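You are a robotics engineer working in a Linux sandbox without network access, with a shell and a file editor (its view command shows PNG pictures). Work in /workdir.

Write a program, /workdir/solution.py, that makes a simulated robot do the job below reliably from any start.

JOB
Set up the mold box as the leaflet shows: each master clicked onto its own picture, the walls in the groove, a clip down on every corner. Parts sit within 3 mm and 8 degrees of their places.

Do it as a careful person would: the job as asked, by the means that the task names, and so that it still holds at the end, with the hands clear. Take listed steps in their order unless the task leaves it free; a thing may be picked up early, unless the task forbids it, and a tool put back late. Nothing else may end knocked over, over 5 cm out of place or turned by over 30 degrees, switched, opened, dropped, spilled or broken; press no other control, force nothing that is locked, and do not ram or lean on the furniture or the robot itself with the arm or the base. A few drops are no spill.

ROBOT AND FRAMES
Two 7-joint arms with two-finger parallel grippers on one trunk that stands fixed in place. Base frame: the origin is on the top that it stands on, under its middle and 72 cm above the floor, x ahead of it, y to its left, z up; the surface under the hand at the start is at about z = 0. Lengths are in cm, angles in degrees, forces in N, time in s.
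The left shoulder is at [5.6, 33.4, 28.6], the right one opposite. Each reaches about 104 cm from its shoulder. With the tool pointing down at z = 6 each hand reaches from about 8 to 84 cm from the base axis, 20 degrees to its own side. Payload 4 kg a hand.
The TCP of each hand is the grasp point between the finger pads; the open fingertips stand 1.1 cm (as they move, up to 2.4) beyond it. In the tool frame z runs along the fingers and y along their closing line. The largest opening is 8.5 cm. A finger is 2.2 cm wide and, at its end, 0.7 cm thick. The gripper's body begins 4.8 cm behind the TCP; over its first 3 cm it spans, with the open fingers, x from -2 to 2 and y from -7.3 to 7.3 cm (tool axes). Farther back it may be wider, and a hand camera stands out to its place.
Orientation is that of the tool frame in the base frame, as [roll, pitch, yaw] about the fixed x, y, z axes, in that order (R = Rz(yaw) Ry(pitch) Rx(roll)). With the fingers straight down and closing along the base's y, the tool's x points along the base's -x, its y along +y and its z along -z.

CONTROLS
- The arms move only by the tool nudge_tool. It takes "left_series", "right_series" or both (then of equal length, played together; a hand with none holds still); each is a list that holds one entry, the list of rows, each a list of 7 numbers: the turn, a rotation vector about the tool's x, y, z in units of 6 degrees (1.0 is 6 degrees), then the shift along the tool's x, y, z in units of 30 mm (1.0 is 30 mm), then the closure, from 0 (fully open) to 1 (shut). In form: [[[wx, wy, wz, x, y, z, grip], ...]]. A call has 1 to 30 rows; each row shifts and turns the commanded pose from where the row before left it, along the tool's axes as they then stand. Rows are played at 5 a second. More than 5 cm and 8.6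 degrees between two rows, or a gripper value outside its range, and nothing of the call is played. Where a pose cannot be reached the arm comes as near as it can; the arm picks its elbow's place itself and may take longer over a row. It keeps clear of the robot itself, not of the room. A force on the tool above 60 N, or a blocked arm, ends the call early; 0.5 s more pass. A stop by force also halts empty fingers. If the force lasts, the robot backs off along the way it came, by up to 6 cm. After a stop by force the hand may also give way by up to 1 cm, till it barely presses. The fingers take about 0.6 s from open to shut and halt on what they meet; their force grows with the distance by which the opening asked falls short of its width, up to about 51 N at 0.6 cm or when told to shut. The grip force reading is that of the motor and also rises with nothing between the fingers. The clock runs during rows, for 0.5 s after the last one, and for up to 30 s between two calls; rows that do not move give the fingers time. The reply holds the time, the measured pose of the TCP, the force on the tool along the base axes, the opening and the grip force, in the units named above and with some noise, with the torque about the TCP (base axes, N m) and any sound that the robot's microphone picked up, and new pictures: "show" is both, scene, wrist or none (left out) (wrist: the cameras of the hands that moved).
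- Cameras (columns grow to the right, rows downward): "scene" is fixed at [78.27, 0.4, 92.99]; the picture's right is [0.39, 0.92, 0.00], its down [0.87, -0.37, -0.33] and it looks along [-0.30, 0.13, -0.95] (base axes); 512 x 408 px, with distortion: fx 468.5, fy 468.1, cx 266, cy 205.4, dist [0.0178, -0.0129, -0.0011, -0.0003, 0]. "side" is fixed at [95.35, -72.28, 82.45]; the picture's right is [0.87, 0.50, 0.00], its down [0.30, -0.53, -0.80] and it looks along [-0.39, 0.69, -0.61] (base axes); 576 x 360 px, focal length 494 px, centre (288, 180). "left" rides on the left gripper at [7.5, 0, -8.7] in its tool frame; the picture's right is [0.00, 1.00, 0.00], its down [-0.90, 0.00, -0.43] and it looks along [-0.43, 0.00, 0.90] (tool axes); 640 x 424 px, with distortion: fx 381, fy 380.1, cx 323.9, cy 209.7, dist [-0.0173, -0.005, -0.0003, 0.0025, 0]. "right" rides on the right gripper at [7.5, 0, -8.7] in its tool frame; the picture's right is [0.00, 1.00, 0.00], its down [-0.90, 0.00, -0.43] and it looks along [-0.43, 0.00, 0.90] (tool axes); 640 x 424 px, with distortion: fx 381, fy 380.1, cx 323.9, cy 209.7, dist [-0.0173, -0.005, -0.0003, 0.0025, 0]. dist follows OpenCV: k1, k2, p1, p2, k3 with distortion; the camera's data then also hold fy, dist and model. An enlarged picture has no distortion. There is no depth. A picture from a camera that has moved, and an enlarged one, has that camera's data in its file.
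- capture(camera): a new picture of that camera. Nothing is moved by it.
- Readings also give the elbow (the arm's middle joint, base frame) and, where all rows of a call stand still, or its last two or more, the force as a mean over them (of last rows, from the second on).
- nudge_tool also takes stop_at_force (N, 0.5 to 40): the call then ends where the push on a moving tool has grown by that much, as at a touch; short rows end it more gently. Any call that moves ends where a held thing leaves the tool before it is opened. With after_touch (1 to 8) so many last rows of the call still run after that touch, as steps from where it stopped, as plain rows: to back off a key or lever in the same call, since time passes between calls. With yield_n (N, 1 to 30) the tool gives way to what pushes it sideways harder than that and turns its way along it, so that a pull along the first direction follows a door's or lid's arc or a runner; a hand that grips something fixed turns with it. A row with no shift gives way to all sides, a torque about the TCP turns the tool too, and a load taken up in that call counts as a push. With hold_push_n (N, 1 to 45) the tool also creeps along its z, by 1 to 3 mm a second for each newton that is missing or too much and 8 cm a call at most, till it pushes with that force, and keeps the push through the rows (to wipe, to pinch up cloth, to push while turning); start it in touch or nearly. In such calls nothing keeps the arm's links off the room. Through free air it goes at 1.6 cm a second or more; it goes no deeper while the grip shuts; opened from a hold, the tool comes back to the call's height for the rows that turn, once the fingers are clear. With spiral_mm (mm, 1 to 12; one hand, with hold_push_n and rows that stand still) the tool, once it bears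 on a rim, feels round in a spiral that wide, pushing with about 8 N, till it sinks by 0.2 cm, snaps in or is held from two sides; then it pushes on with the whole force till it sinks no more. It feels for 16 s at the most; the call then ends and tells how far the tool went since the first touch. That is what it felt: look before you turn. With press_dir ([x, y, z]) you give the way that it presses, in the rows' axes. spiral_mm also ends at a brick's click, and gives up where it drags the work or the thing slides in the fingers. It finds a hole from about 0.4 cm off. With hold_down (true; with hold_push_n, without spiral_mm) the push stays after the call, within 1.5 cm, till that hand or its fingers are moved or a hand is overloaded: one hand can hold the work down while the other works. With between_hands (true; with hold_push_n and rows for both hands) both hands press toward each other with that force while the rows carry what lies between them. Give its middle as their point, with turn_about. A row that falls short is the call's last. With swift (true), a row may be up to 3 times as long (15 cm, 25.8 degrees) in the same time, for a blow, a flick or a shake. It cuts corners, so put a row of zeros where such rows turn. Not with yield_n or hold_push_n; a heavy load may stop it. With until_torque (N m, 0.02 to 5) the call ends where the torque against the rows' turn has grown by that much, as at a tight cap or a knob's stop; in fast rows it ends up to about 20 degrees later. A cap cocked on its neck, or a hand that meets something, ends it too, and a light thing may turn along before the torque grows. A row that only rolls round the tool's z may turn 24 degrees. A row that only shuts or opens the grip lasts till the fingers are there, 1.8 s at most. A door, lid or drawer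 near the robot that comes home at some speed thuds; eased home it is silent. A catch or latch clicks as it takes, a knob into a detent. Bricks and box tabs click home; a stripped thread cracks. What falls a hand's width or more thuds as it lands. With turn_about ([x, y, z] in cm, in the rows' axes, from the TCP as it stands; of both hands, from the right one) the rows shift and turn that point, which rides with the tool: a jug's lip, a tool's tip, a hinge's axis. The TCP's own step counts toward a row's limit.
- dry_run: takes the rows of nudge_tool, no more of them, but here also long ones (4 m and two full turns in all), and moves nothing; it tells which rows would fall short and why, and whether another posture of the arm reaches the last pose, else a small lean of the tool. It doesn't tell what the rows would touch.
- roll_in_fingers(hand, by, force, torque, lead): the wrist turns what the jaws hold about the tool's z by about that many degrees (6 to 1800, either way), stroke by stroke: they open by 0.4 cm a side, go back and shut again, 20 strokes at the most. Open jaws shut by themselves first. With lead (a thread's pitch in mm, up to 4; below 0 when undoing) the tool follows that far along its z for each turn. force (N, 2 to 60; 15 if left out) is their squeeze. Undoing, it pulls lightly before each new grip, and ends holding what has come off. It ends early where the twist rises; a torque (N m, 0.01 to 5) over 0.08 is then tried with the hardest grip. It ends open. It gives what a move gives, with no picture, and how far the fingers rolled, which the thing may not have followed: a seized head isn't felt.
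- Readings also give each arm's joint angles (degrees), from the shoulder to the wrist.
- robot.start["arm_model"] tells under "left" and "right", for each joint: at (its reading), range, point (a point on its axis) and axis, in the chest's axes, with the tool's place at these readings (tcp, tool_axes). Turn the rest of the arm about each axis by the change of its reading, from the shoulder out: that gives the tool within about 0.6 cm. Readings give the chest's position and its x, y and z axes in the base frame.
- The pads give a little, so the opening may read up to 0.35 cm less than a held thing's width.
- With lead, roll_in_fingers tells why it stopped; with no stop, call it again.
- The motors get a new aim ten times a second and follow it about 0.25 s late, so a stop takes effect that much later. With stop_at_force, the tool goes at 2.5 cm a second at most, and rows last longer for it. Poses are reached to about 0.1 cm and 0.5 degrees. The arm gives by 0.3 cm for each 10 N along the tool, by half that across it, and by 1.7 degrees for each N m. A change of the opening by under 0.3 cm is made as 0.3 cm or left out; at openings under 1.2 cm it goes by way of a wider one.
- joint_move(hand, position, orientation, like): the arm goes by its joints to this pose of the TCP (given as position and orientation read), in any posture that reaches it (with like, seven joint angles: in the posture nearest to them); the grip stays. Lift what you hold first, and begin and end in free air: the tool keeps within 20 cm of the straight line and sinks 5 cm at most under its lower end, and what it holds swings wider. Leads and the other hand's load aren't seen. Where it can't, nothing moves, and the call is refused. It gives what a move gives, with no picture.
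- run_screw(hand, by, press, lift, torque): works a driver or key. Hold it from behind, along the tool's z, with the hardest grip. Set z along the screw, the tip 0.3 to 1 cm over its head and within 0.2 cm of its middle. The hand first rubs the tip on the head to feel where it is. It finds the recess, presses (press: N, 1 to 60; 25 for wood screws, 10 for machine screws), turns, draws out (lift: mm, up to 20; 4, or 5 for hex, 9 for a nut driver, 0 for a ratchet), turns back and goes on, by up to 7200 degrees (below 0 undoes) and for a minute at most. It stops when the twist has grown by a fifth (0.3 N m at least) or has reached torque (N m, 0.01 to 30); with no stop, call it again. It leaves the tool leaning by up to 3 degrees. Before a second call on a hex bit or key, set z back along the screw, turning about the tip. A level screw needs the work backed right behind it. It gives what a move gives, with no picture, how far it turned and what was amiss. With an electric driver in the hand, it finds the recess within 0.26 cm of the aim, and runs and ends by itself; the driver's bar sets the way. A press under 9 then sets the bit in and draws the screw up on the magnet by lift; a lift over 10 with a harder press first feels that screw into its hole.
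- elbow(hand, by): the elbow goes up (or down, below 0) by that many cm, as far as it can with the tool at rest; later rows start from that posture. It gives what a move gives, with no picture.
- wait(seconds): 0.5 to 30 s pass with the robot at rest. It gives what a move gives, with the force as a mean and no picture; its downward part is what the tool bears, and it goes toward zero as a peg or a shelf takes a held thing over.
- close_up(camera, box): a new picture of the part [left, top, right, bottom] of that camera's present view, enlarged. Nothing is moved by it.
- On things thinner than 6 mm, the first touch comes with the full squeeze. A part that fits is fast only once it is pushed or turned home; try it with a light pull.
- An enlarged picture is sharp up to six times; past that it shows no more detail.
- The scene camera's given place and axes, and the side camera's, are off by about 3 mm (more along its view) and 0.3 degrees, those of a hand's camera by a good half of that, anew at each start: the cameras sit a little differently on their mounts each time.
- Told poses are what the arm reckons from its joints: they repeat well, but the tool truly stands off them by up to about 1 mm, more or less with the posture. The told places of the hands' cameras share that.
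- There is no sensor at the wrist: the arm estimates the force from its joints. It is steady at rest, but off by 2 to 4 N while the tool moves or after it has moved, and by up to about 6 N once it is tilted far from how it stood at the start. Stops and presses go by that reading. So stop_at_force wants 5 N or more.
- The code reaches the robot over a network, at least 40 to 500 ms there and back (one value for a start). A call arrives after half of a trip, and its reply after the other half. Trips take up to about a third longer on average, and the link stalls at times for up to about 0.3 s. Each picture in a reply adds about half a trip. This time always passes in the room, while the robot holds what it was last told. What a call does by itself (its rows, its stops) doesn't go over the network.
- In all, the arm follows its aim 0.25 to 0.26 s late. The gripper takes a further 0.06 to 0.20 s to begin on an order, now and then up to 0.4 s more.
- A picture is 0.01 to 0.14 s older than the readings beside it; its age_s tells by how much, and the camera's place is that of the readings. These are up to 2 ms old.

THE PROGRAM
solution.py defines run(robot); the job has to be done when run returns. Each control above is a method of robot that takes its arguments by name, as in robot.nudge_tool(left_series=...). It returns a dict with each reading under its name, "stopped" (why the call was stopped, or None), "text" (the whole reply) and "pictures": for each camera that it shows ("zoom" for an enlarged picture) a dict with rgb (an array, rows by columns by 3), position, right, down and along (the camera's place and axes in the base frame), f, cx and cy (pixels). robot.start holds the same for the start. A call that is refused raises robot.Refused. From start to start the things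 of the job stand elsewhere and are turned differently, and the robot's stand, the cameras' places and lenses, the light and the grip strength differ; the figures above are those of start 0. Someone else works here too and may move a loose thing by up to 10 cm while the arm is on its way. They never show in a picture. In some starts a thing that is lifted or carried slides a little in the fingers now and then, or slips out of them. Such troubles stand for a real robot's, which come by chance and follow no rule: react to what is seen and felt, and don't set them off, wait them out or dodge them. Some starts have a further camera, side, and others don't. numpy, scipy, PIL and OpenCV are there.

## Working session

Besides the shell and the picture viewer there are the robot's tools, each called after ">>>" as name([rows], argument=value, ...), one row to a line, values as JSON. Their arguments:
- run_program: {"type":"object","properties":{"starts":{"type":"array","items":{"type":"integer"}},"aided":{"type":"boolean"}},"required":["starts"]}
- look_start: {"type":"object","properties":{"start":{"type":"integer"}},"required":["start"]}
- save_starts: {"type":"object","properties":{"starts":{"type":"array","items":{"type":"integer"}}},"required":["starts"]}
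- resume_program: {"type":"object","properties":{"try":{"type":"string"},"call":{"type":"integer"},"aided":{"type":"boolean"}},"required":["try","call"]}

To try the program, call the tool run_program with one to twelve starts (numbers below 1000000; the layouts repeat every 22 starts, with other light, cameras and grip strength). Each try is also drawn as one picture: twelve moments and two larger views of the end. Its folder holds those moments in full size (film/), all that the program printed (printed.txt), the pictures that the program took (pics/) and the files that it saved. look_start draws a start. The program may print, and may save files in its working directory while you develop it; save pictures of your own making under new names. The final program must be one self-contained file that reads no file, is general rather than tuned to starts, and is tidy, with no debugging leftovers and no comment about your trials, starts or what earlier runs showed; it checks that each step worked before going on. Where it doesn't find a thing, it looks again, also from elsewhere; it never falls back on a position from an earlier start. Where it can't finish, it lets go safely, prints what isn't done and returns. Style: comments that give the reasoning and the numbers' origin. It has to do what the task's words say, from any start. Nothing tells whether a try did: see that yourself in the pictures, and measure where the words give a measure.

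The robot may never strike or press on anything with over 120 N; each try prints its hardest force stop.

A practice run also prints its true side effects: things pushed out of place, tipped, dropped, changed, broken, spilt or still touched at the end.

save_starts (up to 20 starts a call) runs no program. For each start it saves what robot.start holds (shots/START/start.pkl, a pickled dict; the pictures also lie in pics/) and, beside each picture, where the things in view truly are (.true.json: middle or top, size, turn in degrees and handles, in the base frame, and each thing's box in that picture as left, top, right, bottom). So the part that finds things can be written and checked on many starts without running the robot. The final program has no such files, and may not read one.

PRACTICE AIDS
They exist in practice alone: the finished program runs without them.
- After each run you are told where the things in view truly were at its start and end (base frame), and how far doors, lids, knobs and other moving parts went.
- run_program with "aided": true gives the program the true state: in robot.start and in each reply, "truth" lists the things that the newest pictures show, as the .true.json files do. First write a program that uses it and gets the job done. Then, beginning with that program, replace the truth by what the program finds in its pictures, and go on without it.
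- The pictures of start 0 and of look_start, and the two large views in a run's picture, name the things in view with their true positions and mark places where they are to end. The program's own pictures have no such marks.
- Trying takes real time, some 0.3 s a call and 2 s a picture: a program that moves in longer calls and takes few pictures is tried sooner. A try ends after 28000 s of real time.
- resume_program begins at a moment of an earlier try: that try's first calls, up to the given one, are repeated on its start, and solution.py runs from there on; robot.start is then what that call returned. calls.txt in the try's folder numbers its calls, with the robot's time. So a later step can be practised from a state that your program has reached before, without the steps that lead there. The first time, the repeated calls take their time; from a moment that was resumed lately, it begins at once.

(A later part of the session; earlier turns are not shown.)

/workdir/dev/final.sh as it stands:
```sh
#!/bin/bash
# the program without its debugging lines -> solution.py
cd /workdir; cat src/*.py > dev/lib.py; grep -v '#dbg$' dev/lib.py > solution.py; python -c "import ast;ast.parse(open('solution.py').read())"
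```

>>> run_program(starts=[3020,3021,3022,3023,3024,3025], aided=true)

```text
start 3020: the program ran to its end; ended at 1698 s after 986 calls; force stops 0; side effects: none; picture: runs/036_start3020/film.png
truly, at the start (base frame, cm): long wall middle [29.3, -13.8, 3.4], turned 45.0 degrees; long wall middle [24.4, -8.8, 3.4], turned 45.0 degrees; short wall middle [49.1, 15.2, 3.4], turned 135.0 degrees; short wall middle [54.1, 20.2, 3.4], turned 135.0 degrees; corner clip middle [55.6, 14.1, 1.8], turned -56.0 degrees; corner clip middle [53.8, 5.7, 1.8], turned -172.0 degrees; corner clip middle [27.9, 5.2, 1.8], turned -7.0 degrees; corner clip middle [67.7, 16.9, 1.8], turned -117.0 degrees; heart master middle [50.2, -14.8, 1.0], turned -1.0 degrees; star master middle [39.9, 19.1, 1.6], turned -85.0 degrees; drop master middle [18.2, -8.4, 1.6], turned -123.0 degrees; mold base plate middle [42.4, 0.0, 2.0], turned 45.0 degrees; mold box leaflet middle [20.2, 21.8, 13.3], turned 41.0 degrees; mold kit board middle [41.7, 0.7, 1.2], turned 45.0 degrees
truly, at the end (base frame, cm): long wall middle [40.0, 3.1, 4.0], turned 47.0 degrees; long wall middle [46.2, -2.7, 4.0], turned 47.0 degrees; short wall middle [38.9, -4.1, 4.0], turned 137.0 degrees; short wall middle [47.2, 4.6, 4.0], turned 137.0 degrees; corner clip middle [42.9, -4.3, 3.7], turned 46.0 degrees; corner clip middle [53.8, 5.7, 1.8], turned -172.0 degrees; corner clip middle [27.9, 5.2, 1.8], turned -7.0 degrees; corner clip middle [67.7, 16.9, 1.8], turned -117.0 degrees; heart master middle [40.6, -2.5, 3.0], turned 47.0 degrees; star master middle [42.9, 0.3, 3.0], turned 47.0 degrees; drop master middle [45.6, 3.0, 3.0], turned 47.0 degrees; mold box leaflet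 middle [20.2, 21.8, 13.3], turned 41.0 degrees
Setback: practice drop
Setback: practice drop
Setback: practice drop
Setback: the long wall wasn't pressed home
Setback: practice drop
Setback: no clip can be taken
Setback: no clip can be taken
Setback: no clip can be taken
Setback: no clip can be taken
Setback: no clip can be taken
Setback: no clip can be taken
Setback: no clip can be taken
Setback: no clip can be taken
Setback: no clip can be taken
Not done: clip, clip, clip, clip

start 3021: the program ran to its end; ended at 1359 s after 922 calls; force stops 0; side effects: none; picture: runs/036_start3021/film.png
truly, at the start (base frame, cm): long wall middle [50.5, -9.0, 3.4], turned 90.0 degrees; long wall middle [43.5, -9.0, 3.4], turned 90.0 degrees; short wall middle [44.0, 25.5, 3.4], turned -180.0 degrees; short wall middle [44.0, 32.5, 3.4], turned -180.0 degrees; corner clip middle [66.3, 28.9, 1.3], turned 72.0 degrees; corner clip middle [41.2, 29.1, 1.8], turned 93.0 degrees; corner clip middle [36.8, 27.4, 1.8], turned -125.0 degrees; corner clip middle [36.0, 16.9, 1.8], turned -172.0 degrees; heart master middle [37.5, -6.3, 1.6], turned 115.0 degrees; star master middle [64.9, -3.1, 1.6], turned -163.0 degrees; drop master middle [63.7, 5.0, 1.6], turned -144.0 degrees; mold box leaflet middle [17.0, 4.8, 13.3], turned 88.0 degrees; mold base plate middle [50.0, 10.0, 2.0], turned 90.0 degrees; mold kit board middle [49.0, 10.0, 1.2], turned 90.0 degrees
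truly, at the end (base frame, cm): long wall middle [46.3, 9.1, 4.0], turned 91.0 degrees; long wall middle [54.8, 9.3, 4.0], turned 91.0 degrees; short wall middle [50.7, 3.2, 4.0], turned -179.0 degrees; short wall middle [50.4, 15.2, 4.0], turned -179.0 degrees; corner clip middle [66.4, 28.9, 1.3], turned 73.0 degrees; corner clip middle [41.2, 29.1, 1.8], turned 93.0 degrees; corner clip middle [36.8, 27.4, 1.8], turned -125.0 degrees; corner clip middle [53.5, 7.8, 3.7], turned 169.0 degrees; heart master middle [50.8, 5.6, 3.0], turned 91.0 degrees; star master middle [50.4, 9.2, 3.0], turned 91.0 degrees; drop master middle [50.5, 12.9, 3.0], turned 90.0 degrees
Setback: practice drop
Setback: the star slipped out of the fingers
Setback: practice drop
Setback: practice drop
Setback: practice drop
Setback: no clip can be taken
Setback: no clip can be taken
Setback: no clip can be taken
Setback: no clip can be taken
Setback: no clip can be taken
Setback: no clip can be taken
Setback: no clip can be taken
Setback: no clip can be taken
Setback: no clip can be taken
Not done: clip, clip, clip, clip

start 3022: the program ran to its end; ended at 2330 s after 1526 calls; force stops 0; side effects: none; picture: runs/036_start3022/film.png
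truly, at the start (base frame, cm): long wall middle [50.5, -19.0, 3.4], turned 90.0 degrees; long wall middle [43.5, -19.0, 3.4], turned 90.0 degrees; short wall middle [44.0, 15.5, 3.4], turned -180.0 degrees; short wall middle [44.0, 22.5, 3.4], turned -180.0 degrees; corner clip middle [57.6, 26.7, 1.8], turned 86.0 degrees; corner clip middle [35.5, 13.2, 1.8], turned -167.0 degrees; corner clip middle [37.9, 0.2, 1.8], turned 59.0 degrees; corner clip middle [55.7, 12.5, 1.8], turned -3.0 degrees; heart master middle [35.7, -21.4, 1.6], turned 159.0 degrees; star master middle [66.9, 17.4, 0.6], turned -95.0 degrees; drop master middle [64.8, -4.8, 1.6], turned 15.0 degrees; mold box leaflet middle [20.1, 6.3, 13.3], turned 93.0 degrees; mold base plate middle [50.0, 0.0, 2.0], turned 90.0 degrees; mold kit board middle [49.0, 0.0, 1.2], turned 90.0 degrees
truly, at the end (base frame, cm): long wall middle [54.4, 0.1, 4.0], turned 90.0 degrees; long wall middle [45.8, 0.0, 4.0], turned 90.0 degrees; short wall middle [50.1, -6.0, 4.0], turned -180.0 degrees; short wall middle [50.1, 6.0, 4.0], turned -180.0 degrees; corner clip middle [47.7, -3.7, 3.7], turned 95.0 degrees; corner clip middle [54.4, -6.0, 6.2], turned 180.0 degrees; corner clip middle [45.8, -6.0, 6.2], turned 90.0 degrees; corner clip middle [45.8, 6.0, 6.2], turned -90.0 degrees; heart master middle [50.2, -3.7, 3.0], turned 90.0 degrees; star master middle [49.9, 0.0, 3.0], turned 90.0 degrees; drop master middle [50.0, 3.7, 3.0], turned 90.0 degrees
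Setback: the star has moved
Setback: practice drop
Setback: practice drop
Setback: the drop slipped out of the fingers
Setback: practice drop
Setback: no clip can be taken
Setback: no clip can be taken
Setback: no clip can be taken
Setback: no clip can be taken
Setback: no clip can be taken
Setback: no clip can be taken
Setback: no clip can be taken
Setback: no clip can be taken
Setback: no clip can be taken
Not done: clip

start 3023: the program ran to its end; ended at 1520 s after 1038 calls; force stops 0; side effects: none; picture: runs/036_start3023/film.png
truly, at the start (base frame, cm): long wall middle [50.5, -19.0, 3.4], turned 90.0 degrees; long wall middle [43.5, -19.0, 3.4], turned 90.0 degrees; short wall middle [44.0, 15.5, 3.4], turned -180.0 degrees; short wall middle [44.0, 22.5, 3.4], turned -180.0 degrees; corner clip middle [64.4, 6.3, 1.8], turned -90.0 degrees; corner clip middle [58.6, 12.9, 1.8], turned 138.0 degrees; corner clip middle [47.1, -10.9, 1.8], turned -16.0 degrees; corner clip middle [41.3, 0.4, 1.8], turned 67.0 degrees; heart master middle [63.3, -8.2, 1.6], turned 2.0 degrees; star master middle [38.6, -26.7, 1.6], turned 77.0 degrees; drop master middle [35.1, -4.0, 1.6], turned -122.0 degrees; mold base plate middle [50.0, 0.0, 2.0], turned 90.0 degrees; mold kit board middle [49.0, 0.0, 1.2], turned 90.0 degrees; mold box leaflet middle [17.0, 2.7, 13.3], turned 91.0 degrees
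truly, at the end (base frame, cm): long wall middle [54.2, 0.2, 4.0], turned 91.0 degrees; long wall middle [45.6, 0.1, 4.0], turned 91.0 degrees; short wall middle [50.1, -5.9, 4.0], turned -179.0 degrees; short wall middle [49.9, 6.1, 4.0], turned -179.0 degrees; corner clip middle [64.4, 6.3, 1.8], turned -90.0 degrees; corner clip middle [58.6, 12.9, 1.8], turned 138.0 degrees; corner clip middle [47.1, -10.9, 1.8], turned -16.0 degrees; corner clip middle [47.4, -3.5, 3.7], turned 116.0 degrees; heart master middle [50.1, -3.6, 3.0], turned 91.0 degrees; star master middle [49.8, 0.1, 3.0], turned 91.0 degrees; drop master middle [49.9, 3.8, 3.0], turned 91.0 degrees
Setback: the hands find no way to meet
Setback: the star slipped out of the fingers
Setback: the star has moved
Setback: practice drop
Setback: practice drop
Setback: practice drop
Setback: the drop isn't where it was
Setback: practice drop
Setback: no clip can be taken
Setback: no clip can be taken
Setback: no clip can be taken
Setback: no clip can be taken
Setback: no clip can be taken
Setback: no clip can be taken
Not done: clip, clip, clip, clip

start 3024: the program ran to its end; ended at 1581 s after 1017 calls; force stops 0; side effects: none; picture: runs/036_start3024/film.png
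truly, at the start (base frame, cm): long wall middle [50.5, -29.0, 3.4], turned 90.0 degrees; long wall middle [43.5, -29.0, 3.4], turned 90.0 degrees; short wall middle [44.0, 5.5, 3.4], turned -180.0 degrees; short wall middle [44.0, 12.5, 3.4], turned -180.0 degrees; corner clip middle [62.4, 19.1, 1.8], turned -141.0 degrees; corner clip middle [39.5, -5.3, 1.8], turned -163.0 degrees; corner clip middle [66.7, 6.2, 1.3], turned 82.0 degrees; corner clip middle [59.8, 11.3, 1.8], turned -49.0 degrees; heart master middle [66.1, -23.7, 1.1], turned 112.0 degrees; star master middle [63.8, -5.0, 1.6], turned -162.0 degrees; drop master middle [37.5, -24.3, 1.6], turned 32.0 degrees; mold box leaflet middle [17.8, 0.7, 13.3], turned 94.0 degrees; mold base plate middle [50.0, -10.0, 2.0], turned 90.0 degrees; mold kit board middle [49.0, -10.0, 1.2], turned 90.0 degrees
truly, at the end (base frame, cm): long wall middle [55.5, -10.6, 4.0], turned 86.0 degrees; long wall middle [47.0, -10.0, 4.0], turned 86.0 degrees; short wall middle [50.8, -16.3, 4.0], turned 176.0 degrees; short wall middle [51.6, -4.3, 4.0], turned 176.0 degrees; corner clip middle [62.4, 19.1, 1.8], turned -141.0 degrees; corner clip middle [54.1, -14.2, 3.7], turned -7.0 degrees; corner clip middle [66.7, 6.2, 1.3], turned 82.0 degrees; corner clip middle [59.8, 11.3, 1.8], turned -49.0 degrees; heart master middle [51.1, -14.0, 3.0], turned 86.0 degrees; star master middle [51.1, -10.3, 3.0], turned 86.0 degrees; drop master middle [51.4, -6.6, 3.0], turned 85.0 degrees
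Setback: practice drop
Setback: the heart isn't where it was
Setback: practice drop
Setback: practice drop
Setback: the plate isn't where it was
Setback: practice drop
Setback: no clip can be taken
Setback: no clip can be taken
Setback: no clip can be taken
Setback: no clip can be taken
Setback: no clip can be taken
Setback: no clip can be taken
Setback: no clip can be taken
Setback: no clip can be taken
Not done: clip, clip, clip, clip

start 3025: the program ran to its end; ended at 1392 s after 904 calls; force stops 0; side effects: none; picture: runs/036_start3025/film.png
truly, at the start (base frame, cm): long wall middle [50.5, -24.0, 3.4], turned 90.0 degrees; long wall middle [43.5, -24.0, 3.4], turned 90.0 degrees; short wall middle [44.0, 10.5, 3.4], turned 180.0 degrees; short wall middle [44.0, 17.5, 3.4], turned 180.0 degrees; corner clip middle [64.0, 4.7, 1.8], turned -104.0 degrees; corner clip middle [41.7, 21.4, 1.8], turned -56.0 degrees; corner clip middle [37.6, 2.5, 1.8], turned -114.0 degrees; corner clip middle [35.6, 11.0, 1.8], turned 175.0 degrees; heart master middle [55.6, -33.3, 1.6], turned -123.0 degrees; star master middle [66.9, 13.0, 0.6], turned 18.0 degrees; drop master middle [40.2, -30.1, 1.6], turned 140.0 degrees; mold base plate middle [50.0, -5.0, 2.0], turned 90.0 degrees; mold kit board middle [49.0, -5.0, 1.2], turned 90.0 degrees; mold box leaflet middle [20.2, 3.4, 13.3], turned 91.0 degrees
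truly, at the end (base frame, cm): long wall middle [54.7, -4.9, 4.0], turned 91.0 degrees; long wall middle [46.2, -4.9, 4.0], turned 91.0 degrees; short wall middle [50.5, -10.9, 4.0], turned -179.0 degrees; short wall middle [50.4, 1.1, 4.0], turned -179.0 degrees; corner clip middle [64.0, 4.7, 1.8], turned -104.0 degrees; corner clip middle [41.7, 21.4, 1.8], turned -56.0 degrees; corner clip middle [52.6, -3.1, 3.3], turned -140.0 degrees; corner clip middle [35.6, 11.0, 1.8], turned 175.0 degrees; heart master middle [50.6, -8.6, 3.0], turned 90.0 degrees; star master middle [50.3, -4.9, 3.0], turned 90.0 degrees; drop master middle [50.4, -1.2, 3.0], turned 90.0 degrees
Setback: the star has moved
Setback: practice drop
Setback: practice drop
Setback: the drop isn't where it was
Setback: the drop isn't where it was
Setback: practice drop
Setback: practice drop
Setback: no clip can be taken
Setback: no clip can be taken
Setback: no clip can be taken
Setback: no clip can be taken
Setback: no clip can be taken
Setback: no clip can be taken
Setback: no clip can be taken
Not done: clip, clip, clip, clip
```

```bash
cd /workdir && for s in 3020 3021 3022 3023 3024 3025; do echo == $s; awk '/DROPPED clip/{f=1} f' runs/036_start$s/log.txt | grep -E "DROPPED|spot .*\(clip|sight .*clip|SETBACK|plan|dragged" | awk '!/None/' | grep -vE "TRUE \[[0-9.-]+, [0-9.-]+, 1\.[0-9]\]" | sed -n 1,7p | cut -c1-190; done
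```

```text
== 3020
#569 991s DROPPED clip [-4.  -0.5] 
#569 991s SETBACK practice drop [(4.11, ), (3.93, )] 
#587 1013s spot scene [ 34.1 -41.4   2. ] (clip, (0.53), 18, <35.29 -40.34 1.09|-7.4 9.7 -46.8>, TRUE [42.9, -4.3, 3.7] y46.0 t90) [o184]
#588 1013s spot scene [ 30.6 -47.4   2. ] (clip, (0.52), 23, <31.50 -47.91 0.80|-0.0 0.0 129.3>, TRUE [42.9, -4.3, 3.7] y46.0 t90) [o185]
#589 1013s spot scene [42.6  0.7  2. ] (clip, (0.45), 15, <41.60 1.84 3.66|31.0 -5.8 135.1>, TRUE [42.9, -4.3, 3.7] y46.0 t90) [o186]
#595 1013s spot scene [ 48.4 -13.6   2. ] (clip, (0.42), 31, <49.92 -12.26 2.30|42.0 -100.7 -100.7>, TRUE [42.9, -4.3, 3.7] y46.0 t90) [o192]
#597 1013s spot scene [ 26.5 -26.4   2. ] (clip, (0.41), 30, <28.86 -26.75 2.90|-111.2 -83.3 -100.0>, TRUE [42.9, -4.3, 3.7] y46.0 t90) [o194]
== 3021
#475 719s DROPPED clip [-3.1 -0.5] 
#475 719s SETBACK practice drop [(0.0, ), (4.08, )] 
#493 733s spot scene [ 73.9 -20.4   2. ] (clip, (0.48), 22, <73.45 -22.63 1.42|3.1 29.7 87.4>, TRUE [53.5, 7.8, 3.7] y169.0 t90) [o168]
#494 733s spot scene [50.   8.9  2. ] (clip, (0.49), 23, <52.17 7.56 3.78|115.3 107.9 6.5>, TRUE [53.5, 7.8, 3.7] y169.0 t90) [o169]
#495 733s spot scene [50.5 12.7  2. ] (clip, (0.53), 16, <48.34 13.36 3.20|-0.0 -0.0 -87.7>, TRUE [53.5, 7.8, 3.7] y169.0 t90) [o170]
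#496 733s spot scene [ 74.8 -30.9   2. ] (clip, (0.4), 20, <75.00 -30.25 0.80|-0.0 -0.0 72.4>, TRUE [53.5, 7.8, 3.7] y169.0 t90) [o171]
#497 733s spot scene [ 74.8 -27.9   2. ] (clip, (0.4), 19, <75.45 -26.92 0.80|-0.0 0.0 71.8>, TRUE [53.5, 7.8, 3.7] y169.0 t90) [o172]
== 3022
#451 694s DROPPED clip [-4.2  2. ] 
#451 694s SETBACK practice drop [(4.08, ), (0.0, )] 
#467 709s spot scene [ 73.1 -25.9   2. ] (clip, (0.43), 20, <74.03 -27.83 0.80|-0.0 0.0 80.5>, TRUE [47.7, -3.7, 3.7] y95.0 t90) [o170]
#468 709s spot scene [ 51.1 -29.9   2. ] (clip, (0.25), 16, <49.18 -31.35 1.46|-9.0 33.6 84.1>, TRUE [47.7, -3.7, 3.7] y95.0 t90) [o171]
#469 709s spot scene [47.3 -4.1  2. ] (clip, (0.78), 34, <47.74 -3.84 3.70|3.8 -89.9 3.8>, TRUE [47.7, -3.7, 3.7] y95.0 t90) [o172]
#471 724s sight right clip ((0.79), 1, <47.74 -3.83 3.70|3.8 -89.9 3.8>, <0.00 0.00 -0.01|0.0 -0.0 0.0>) TRUE [47.7, -3.7, 3.7] y95.0 t90 [o173]
#471 724s SETBACK no clip can be taken [(4.08, ), (0.0, )] 
== 3023
#674 973s DROPPED clip [-3.8  1.4] 
#674 973s SETBACK practice drop [(4.07, ), (0.0, )] 
#692 991s spot scene [49.5  0.4  2. ] (clip, (0.34), 12, <47.69 -0.47 3.60|-27.1 -9.2 -175.9>, TRUE [47.4, -3.5, 3.7] y116.0 t90) [o287]
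#694 991s spot scene [46.7 -3.1  2. ] (clip, (0.74), 31, <47.28 -3.50 3.70|79.7 -49.7 -49.7>, TRUE [47.4, -3.5, 3.7] y116.0 t90) [o289]
#696 1006s sight right clip ((0.78), 1, <47.28 -3.52 3.70|79.6 -49.8 -49.8>, <0.02 0.00 0.01|0.0 -0.1 0.0>) TRUE [47.4, -3.5, 3.7] y116.0 t90 [o290]
#696 1006s SETBACK no clip can be taken [(4.07, ), (0.0, )] 
#712 1026s spot scene [49.5  0.4  2. ] (clip, (0.35), 11, <51.91 1.06 3.73|14.0 17.5 -0.7>, TRUE [47.4, -3.5, 3.7] y116.0 t90) [o301]
== 3024
#609 974s DROPPED clip [-4.2  0. ] 
#609 974s SETBACK practice drop [(3.12, ), (4.13, )] 
#622 990s sight scene clip ((0.48), 1, <38.35 -5.57 2.63|57.3 40.6 81.9>, <-0.08 -1.24 0.80|27.4 84.5 142.5>) TRUE [54.1, -14.2, 3.7] y-7.0 t90 [o266]
#625 990s spot scene [51.7 -6.6  2. ] (clip, (0.44), 13, <49.32 -6.36 3.64|20.1 2.3 83.2>, TRUE [54.1, -14.2, 3.7] y-7.0 t90) [o268]
#627 990s spot scene [ 51.2 -10.1   2. ] (clip, (0.37), 14, <52.61 -8.68 3.85|40.7 5.6 -5.7>, TRUE [54.1, -14.2, 3.7] y-7.0 t90) [o270]
#628 990s spot scene [ 28.9 -49.3   2. ] (clip, (0.46), 24, <25.35 -49.74 0.80|0.0 0.0 40.5>, TRUE [54.1, -14.2, 3.7] y-7.0 t90) [o271]
#631 990s spot scene [ 57.6 -40.1   2. ] (clip, (0.45), 23, <56.67 -38.43 2.50|12.2 -35.3 -82.9>, TRUE [54.1, -14.2, 3.7] y-7.0 t90) [o274]
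== 3025
#591 938s DROPPED clip [ 2.1 -2.1] 
#591 938s SETBACK practice drop [(4.1, ), (0.0, )] 
#608 955s spot scene [ 74.2 -32.1   2. ] (clip, (0.44), 19, <73.49 -34.32 0.80|0.0 -0.0 75.4>, TRUE [52.6, -3.1, 3.3] y-140.0 t3) [o275]
#609 955s spot scene [ 63.8 -10.6   2. ] (clip, (0.4), 22, <64.04 -10.11 1.80|-0.0 0.0 89.9>, TRUE [52.6, -3.1, 3.3] y-140.0 t3) [o276]
#611 955s spot scene [ 73.7 -35.9   2. ] (clip, (0.44), 19, <73.49 -34.31 0.80|0.0 0.0 75.4>, TRUE [52.6, -3.1, 3.3] y-140.0 t3) [o278]
#612 955s spot scene [ 73.2 -39.9   2. ] (clip, (0.38), 18, <74.81 -39.50 0.80|-0.0 -0.0 165.5>, TRUE [52.6, -3.1, 3.3] y-140.0 t3) [o279]
#613 955s spot scene [ 75.  -28.1   2. ] (clip, (0.34), 18, <73.70 -27.25 1.22|19.4 -9.8 87.4>, TRUE [52.6, -3.1, 3.3] y-140.0 t3) [o280]
```

```bash
cd /workdir && cat src/60_grips.py && sed -n 60,183p src/20_shapes.py
```

```text
# ---------------------------------------------------------------------------------- grips

# The lines along which a part sits steadily between the pads: an angle, and a point on the
# line. They meet two points against one, a flat against a curve, or two flats or curves.
STEADY_PINCHES = {
    "heart": [(90, (0, 0)), (0, (0, 0.535)), (-41, (-0.69, 0.535)), (41, (0.69, 0.535))],
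    "star": [(90 + 72 * i, (0, 0)) for i in range(5)],
    "drop": [(90, (0, 0)), (0, (0, -0.4)), (25, (0, -0.4)), (-25, (0, -0.4))],
    "clip": [(0, (0, 0)), (90, (0, 0))],
}
SPARE = 0.45  # between each open pad and the part, at the least
TOUCH_DOWN = 0.25  # a leaning fingertip may meet the ground this much before the part does


class Grip:
    """A pose of the tool in a part's frame. Only a neat one serves to put the part in place."""

    def __init__(self, shape, middle, across, along, reach, shift, cost, neat=False):
        spans = shape.corners @ across
        self.width = np.ptp(spans)
        R = np.c_[np.cross(across, along), across, along]
        middle = middle + across * ((spans.max() + spans.min()) / 2 - middle @ across)
        self.pose = Pose(middle + R @ (shift, 0, reach - fingertip(self.width)), R)
        self.cost, self.neat = cost, neat

    def boxes(self, tool):
        return moved(fingers(self.width, self.width + 2 * SPARE) + HAND_BODY, tool)

    def can_stand(self, shape):
        """Whether the hand stays above the ground when it stands the part up."""
        tool = stood(shape, self.pose) @ self.pose
        ground = Box.between((-99, -99, -99), (99, 99, -TOUCH_DOWN))
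        return tool.R[2, 2] < -0.5 and gap(self.boxes(tool), [ground]) > 0.11


def stood(shape, tool):
    """How a part is put down on the ground, for this pose of the tool in its frame. Where the
    hand would have to lean far, the part is left tipped by up to 20 degrees, and settles flat."""
    excess = np.clip(angle_between(tool.R[:, 2], -Z) - 25, 0, 20)
    pose = Pose(R=turn(excess * unit(np.cross(tool.R[:, 2], -Z))))
    return pose.shifted(-pose(shape.corners)[:, 2].min() * Z)


def small_grips(kind):
    """Pinches across a master or clip, from all round, with the fingertips by reach beyond its
    middle. The deepest leaves them 3 mm above a master's base, or 9 mm below a clip's top."""
    pinches = [(angle, point, 0) for angle, point in STEADY_PINCHES[kind]]
    if kind != "clip":
        pinches += [(angle, (0, 0), 2) for angle in range(5, 180, 15)]
    deepest = 0.1 if kind == "clip" else 0.25
    for (angle, point, cost), lean, sign, less in itertools.product(
            pinches, range(-165, 181, 15), (-1, 1), (0, 0.15, 0.35)):
        across = sign * turn(angle * Z) @ X
        for shift in (0,) if lean % 180 == 0 else (0, -0.4, 0.4):
            yield Grip(SHAPES[kind], np.array([*point, 0.0]), across, turn(lean * across) @ -Z, deepest - less,
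                       shift, cost + 4 * less + abs(shift), neat=cost == lean == 0 and less < 0.2)


def wall_grips(kind):
    """Pinches of a wall's faces from its top edge, and of its edges for when it lies flat."""
    shape = SHAPES[kind]
    for sign, x in itertools.product((-1, 1), (0, -1, 1, -2, 2)):
        yield Grip(shape, np.array([x, 0, WALL_HALF]), sign * Y, -Z, 2.2, 0, abs(x), neat=abs(x) < 2)
        for along in (-Y, Y):
            yield Grip(shape, np.array([1.1 * x, 0, 0]), sign * Z, along, 0.13, 0, 1)


GRIPS = {kind: list((wall_grips if kind in WALLS else small_grips)(kind)) for kind in KIT}

# Where each part belongs in the plate's frame, in the leaflet's order. The star goes first
# because it may have to be held any way round, for which it needs room on both sides.
WALL_Z = WALL_HALF - GROOVE_DEPTH
SEATS = ([(kind, flat(PEG_X[kind], 0, MASTER_HALF)) for kind in ("star", "heart", "drop")]
         + [("long wall", flat(0, s * GROOVE_Y, WALL_Z)) for s in (-1, 1)]
         + [("short wall", flat(s * GROOVE_X, 0, WALL_Z, 90)) for s in (-1, 1)]
         + [("clip", flat(x, y, WALL_Z + WALL_HALF - CLIP_SLOT + CLIP_HALF)) for x, y in rectangle(GROOVE_X, GROOVE_Y)])
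CLIP_LEFT_TO_PRESS = 0.45  # a wall passes under one finger, so a clip is let go this far above its seat


class Load:
    """A part in a hand."""

    def __init__(self, part, held, width, grip):
        self.part, self.held, self.width, self.grip = part, held, width, grip
    """The edges of a figure in a level face."""
    points = ring(outline, z)
    return [(a, b, normal, normal) for a, b in zip(points, np.roll(points, -1, 0))]


class Shape:
    """Points along a thing's edges, and the prisms (outline, bottom, top) that it is made of."""

    CELL = 0.04  # the grid on which the thing hides its own edges
    ROUND = np.cos(np.radians(25))  # faces that meet at a flatter angle form a curved side

    def __init__(self, edges, prisms=(), spacing=0.15, symmetry=(np.eye(3),)):
        rows = []
        for a, b, n1, n2 in edges:
            length = np.linalg.norm(b - a)
            count = max(1, round(length / spacing))
            rows += [(a + (b - a) * (i + 0.5) / count, (b - a) / length, n1, n2, length / count)
                     for i in range(count)]
        self.points, self.tangents, self.n1, self.n2, self.lengths = map(np.array, zip(*rows))
        meet = (self.n1 * self.n2).sum(1)
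        self.curved = (meet > self.ROUND) & (meet < 0.9999)
        self.corners = np.array([p for edge in edges for p in edge[:2]])
        self.box = Box.between(self.corners.min(0), self.corners.max(0))
        self.radius = np.linalg.norm(self.corners, axis=1).max()
        self.symmetry = symmetry
        self.solid = None
        if prisms:
            self.cells = int(self.radius / self.CELL) + 2
            self.solid = np.zeros((2 * self.cells,) * 3, bool)
            for outline, bottom, top in prisms:
                layer = np.zeros(self.solid.shape[:2], np.uint8)
                cv2.fillPoly(layer, [self.cell(outline)[:, ::-1].astype(np.int32)], 1)
                # Shrunk by a cell, so that a face doesn't hide its own edges.
                layer = cv2.erode(layer, np.ones((3, 3), np.uint8)) > 0
                self.solid[layer, self.cell(bottom) + 1:self.cell(top)] = True

    def cell(self, points):
        return np.clip(np.floor(np.divide(points, self.CELL)).astype(int) + self.cells,
                       0, 2 * self.cells - 1)

    def visible(self, eye):
        """Which edge points show from an eye given in the thing's frame."""
        rays = unit(eye - self.points)
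        a, b = (rays * self.n1).sum(1), (rays * self.n2).sum(1)
        seen = np.where(self.curved, a * b < 0, np.maximum(a, b) > 0.02)
        if self.solid is not None:
            steps = np.arange(0.1, 1.5 * self.radius, 0.14)[:, None, None]
            seen[seen] = ~self.solid[tuple(self.cell(self.points[seen] + steps * rays[seen]).T)].any(1)
        return seen

    def silhouette(self):
        """The same thing without the edges inside its outline."""
        shape = copy.copy(self)
        shape.curved = np.ones_like(self.curved)
        return shape

    def nearest_twin(self, pose, other):
        """Of the poses in which the thing looks the same, the one turned most like the other."""
        return max((Pose(pose.p, pose.R @ S) for S in self.symmetry),
                   key=lambda twin: np.trace(twin.R.T @ other.R))


def turns_about_z(count):
    return [turn(360 / count * i * Z) for i in range(count)]


def master_shape(outline, socket=True, symmetry=1):
    edges = loft(ring(outline, -MASTER_HALF), ring(outline, MASTER_HALF))
    if socket:
        edges += drawn(rectangle(SOCKET_HALF, SOCKET_HALF), -MASTER_HALF, -Z)
    return Shape(edges, [(outline, -MASTER_HALF, MASTER_HALF)], symmetry=turns_about_z(symmetry))


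def clip_shape(shoulder):
    """A square cap on four chamfered legs. The shoulder is its profile, as (half width, z)."""
    roof = CLIP_SLOT - CLIP_HALF
    edges = loft(*[ring(rectangle(half, half), z) for half, z in [(1.3, roof), *shoulder]])
    prisms = [(rectangle(1.27, 1.27), roof, CLIP_HALF - 0.04)]
    for centre in rectangle(0.79, 0.79):
        leg = rectangle(0.51, 0.51, centre)
        foot = rectangle(0.31, 0.31, centre)
        edges += [edge for edge in loft(ring(foot, -CLIP_HALF), ring(leg, 0.2 - CLIP_HALF), ring(leg, roof))
                  if edge[3][2] < 0.5]  # but not the leg's top, which lies against the cap
        prisms += [(leg, 0.2 - CLIP_HALF, roof), (foot, -CLIP_HALF, 0)]
    return Shape(edges, prisms, symmetry=turns_about_z(4))


def wall_shape(half_length, sunk=0.0):
    """A pane 5 mm thick, chamfered all round at top and bottom, so the same either way up."""
    levels = [(0, sunk - WALL_HALF)] if sunk else [(0.14, -WALL_HALF), (0, 0.15 - WALL_HALF)]
    levels += [(0, WALL_HALF - 0.15), (0.14, WALL_HALF)]
    return Shape(loft(*[ring(rectangle(half_length - less, 0.25 - less), z) for less, z in levels]),
                 spacing=0.3, symmetry=[np.eye(3), *turn(180 * np.eye(3))])


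@functools.cache
def plate_shape(*masters):
    """The rim, both lips of the groove, and the three pictures or the tops of the masters that
    cover them. The frame is in the plate's top face."""
    edges = drawn(rectangle(*PLATE_HALF), 0)
    for lip in (-GROOVE_HALF, GROOVE_HALF):
        edges += drawn(rectangle(GROOVE_X + lip, GROOVE_Y + lip), 0)
    for name, outline in OUTLINES.items():
        size, z = (1, 2 * MASTER_HALF) if name in masters else (0.985, 0)
        edges += drawn(size * outline + (PEG_X[name], 0), z)
    return Shape(edges, spacing=0.3)


OUTLINES = {"heart": heart_outline(), "star": star_outline(), "drop": drop_outline()}
SHAPES = {
    "heart": master_shape(OUTLINES["heart"]),
    "star": master_shape(OUTLINES["star"], symmetry=5),
    "drop": master_shape(OUTLINES["drop"]),
    "clip": clip_shape([(1.28, CLIP_HALF - 0.03)]),  # from afar its rounded edges look sharp
    **{kind: wall_shape(half) for kind, half in WALL_LENGTHS.items()},
}
# For measuring from close by. Edges that show through a wall would mislead.
EXACT = {**SHAPES, "clip": clip_shape(arc((1.12, CLIP_HALF - 0.18), 0.18, 0, 90)),
         **{kind: SHAPES[kind].silhouette() for kind in WALL_LENGTHS}}
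IN_SEAT = {**EXACT, **{kind: wall_shape(half, GROOVE_DEPTH).silhouette() for kind, half in WALL_LENGTHS.items()}}
PLATE = plate_shape()
SOCKET = Shape(drawn(rectangle(SOCKET_HALF, SOCKET_HALF), -MASTER_HALF, -Z), spacing=0.05)
BOARD = Shape(loft(*[ring(rectangle(*BOARD_HALF), z) for z in (-BOARD_TOP, 0)]), spacing=1.5)
```

```bash
cd /workdir && n=0; for d in runs/02[0-9]_* runs/03[0-6]_*; do [ -f $d/printed.txt ] && n=$((n+1)); done; echo tries $n; cat runs/02[0-9]_*/printed.txt runs/03[0-6]_*/printed.txt | grep -E "slipped|Not done" | sort | uniq -c | sort -rn; for d in runs/0*; do if grep -qs "clip slipped out" $d/printed.txt; then echo $d $(grep -c "clip slipped out" $d/printed.txt) $(grep -c "no clip can" $d/printed.txt) $(grep "Not done" $d/printed.txt); fi; done
```

```text
tries 96
      9 Setback: the star slipped out of the fingers
      9 Setback: the clip slipped out of the fingers
      7 Setback: the short wall slipped out of the fingers
      5 Not done: clip, clip, clip, clip
      4 Setback: the long wall slipped out of the fingers
      4 Setback: the heart slipped out of the fingers
      4 Setback: the drop slipped out of the fingers
      3 Not done: drop, long wall, long wall, short wall, short wall, clip, clip, clip, clip
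      2 Setback: the star slipped in the fingers
      2 Not done: star, heart, drop, long wall, long wall, short wall, short wall, clip, clip, clip, clip
      2 Not done: clip
      1 Setback: the drop slipped in the fingers
      1 Not done: short wall, short wall, clip, clip, clip, clip
      1 Not done: short wall, clip, clip, clip, clip
      1 Not done: heart, drop, long wall, long wall, short wall, short wall, clip, clip, clip, clip
      1 Not done: clip, clip
runs/019_start5 1 0
runs/023_start9 1 0
runs/025_start20 1 0
runs/029_start1003 2 0
runs/029_start1014 2 0
runs/032_start3000 1 0
runs/032_start3001 1 0 Not done: clip, clip
runs/034_start3016 1 0
```

```bash
cd /workdir && for s in 3020 3021 3024 3025; do echo == $s; awk '/DROPPED clip/{f=1} f' runs/036_start$s/log.txt | grep -E "spot .*\(clip, \(0\.(6[89]|[789])|sight (left|right) clip|SETBACK" | grep -vE "TRUE \[[0-9.-]+, [0-9.-]+, 1\.[0-9]\]" | sed -n 2,5p | cut -c1-170; done
```

```text
== 3020
#599 1013s spot scene [42.6 -2.5  2. ] (clip, (0.85), 16, <42.70 -4.18 3.88|101.5 44.1 30.6>, TRUE [42.9, -4.3, 3.7] y46.0 t90) [o196]
#601 1047s sight right clip ((0.77), 1, <42.88 -4.35 3.70|84.6 36.1 36.1>, <0.01 -0.09 0.29|-18.6 -0.1 0.8>) TRUE [42.9, -4.3, 3.7] y46.0 t90 [o197]
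#601 1047s SETBACK no clip can be taken [(4.11, ), (3.93, )] 
#629 1068s spot scene [42.6 -2.5  2. ] (clip, (0.86), 16, <42.70 -4.18 3.88|101.4 44.1 30.6>, TRUE [42.9, -4.3, 3.7] y46.0 t90) [o220]
== 3021
#505 733s spot scene [52.2  7.6  2. ] (clip, (0.79), 15, <53.59 7.62 3.70|74.0 61.4 61.4>, TRUE [53.5, 7.8, 3.7] y169.0 t90) [o180]
#507 764s sight left clip ((0.77), 1, <53.57 7.89 3.70|73.5 62.3 62.3>, <0.26 0.00 -0.07|-0.0 1.2 -0.0>) TRUE [53.5, 7.8, 3.7] y169.0 t90 [o181]
#507 764s SETBACK no clip can be taken [(0.0, ), (4.08, )] 
#537 783s spot scene [52.2  7.6  2. ] (clip, (0.85), 16, <53.28 7.51 4.03|134.5 -1.2 99.9>, TRUE [53.5, 7.8, 3.7] y169.0 t90) [o205]
== 3024
#634 990s spot scene [ 53.2 -14.1   2. ] (clip, (0.78), 16, <54.19 -14.18 3.70|71.6 65.5 65.5>, TRUE [54.1, -14.2, 3.7] y-7.0 t90) [o277]
#636 1014s sight right clip ((0.83), 1, <54.20 -14.21 3.70|71.6 65.5 65.5>, <-0.04 0.00 0.01|-0.0 0.0 -0.0>) TRUE [54.1, -14.2, 3.7] y-7.0 t90 [o278]
#636 1014s SETBACK no clip can be taken [(3.12, ), (4.13, )] 
#661 1032s spot scene [ 53.2 -14.1   2. ] (clip, (0.78), 16, <54.19 -14.18 3.70|71.6 65.5 65.5>, TRUE [54.1, -14.2, 3.7] y-7.0 t90) [o298]
== 3025
#637 997s spot right [52.3 -3.1  2. ] (clip, (0.84), 17, <52.60 -3.15 3.20|-0.0 -0.0 -140.6>, TRUE [52.6, -3.1, 3.3] y-140.0 t3) [o301]
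#637 997s SETBACK no clip can be taken [(4.1, ), (0.0, )] 
#679 1061s spot right [52.5 -3.1  2. ] (clip, (0.82), 17, <52.62 -3.12 3.20|-0.0 -0.0 129.3>, TRUE [52.6, -3.1, 3.3] y-140.0 t3) [o335]
#679 1061s SETBACK no clip can be taken [(4.1, ), (0.0, )] 
```

```bash
cd /workdir && dev/final.sh && python /tmp/unused.py; awk 'length>120' solution.py | wc -l; grep -nE "dbg|truth|open\(|pickle|_S\[|practice|too_many|wrap\(" solution.py; wc -l solution.py; diff /tmp/solution_v034.py solution.py; sed -n 1,18p solution.py; cp solution.py /tmp/solution_v037.py; md5sum solution.py
```

```text
unused def __matmul__
unused def __call__
no self use find_plate
no self use ease
no self use press
undefined set()
line lengths Counter({100: 81, 110: 44, 120: 1})
0
2071 solution.py
1112a1113,1121
>         # A part that has fallen among the plate's pictures hardly stands out, but has its colour.
>         coloured = valid * (saturation > 0.15) * on([Box(self.plate, (PLATE_HALF[0] + 1.5, PLATE_HALF[1] + 1.5, 0))])
>         for kind in HUES:
>             depth = cv2.distanceTransform(coloured * has_hue(hue, kind), cv2.DIST_L2, 5) * 0.25  # cm into the patch
>             depth = cv2.GaussianBlur(depth, (0, 0), 1)
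>             peaks = (depth == cv2.dilate(depth, np.ones((7, 7)))) & (depth > 0.45)
>             for spot in grid[peaks][np.argsort(-depth[peaks])[:4]]:
>                 if kind in self.missing():
>                     yield spot, False
"""Set up the mold box: masters onto their pegs, walls into the groove, clips on the corners.

Everything is located by fitting the edges of small 3-D models to pictures. Lengths are in
cm and angles in degrees; a part's frame sits in its middle, with z up when it is upright.
"""
import collections
import contextlib
import copy
import functools
import itertools

import cv2
import numpy as np
from scipy.optimize import least_squares
from scipy.spatial.transform import Rotation


# ---------------------------------------------------------------------------------- poses
c2fae3630c550921bb22f39eac21085c  solution.py
```

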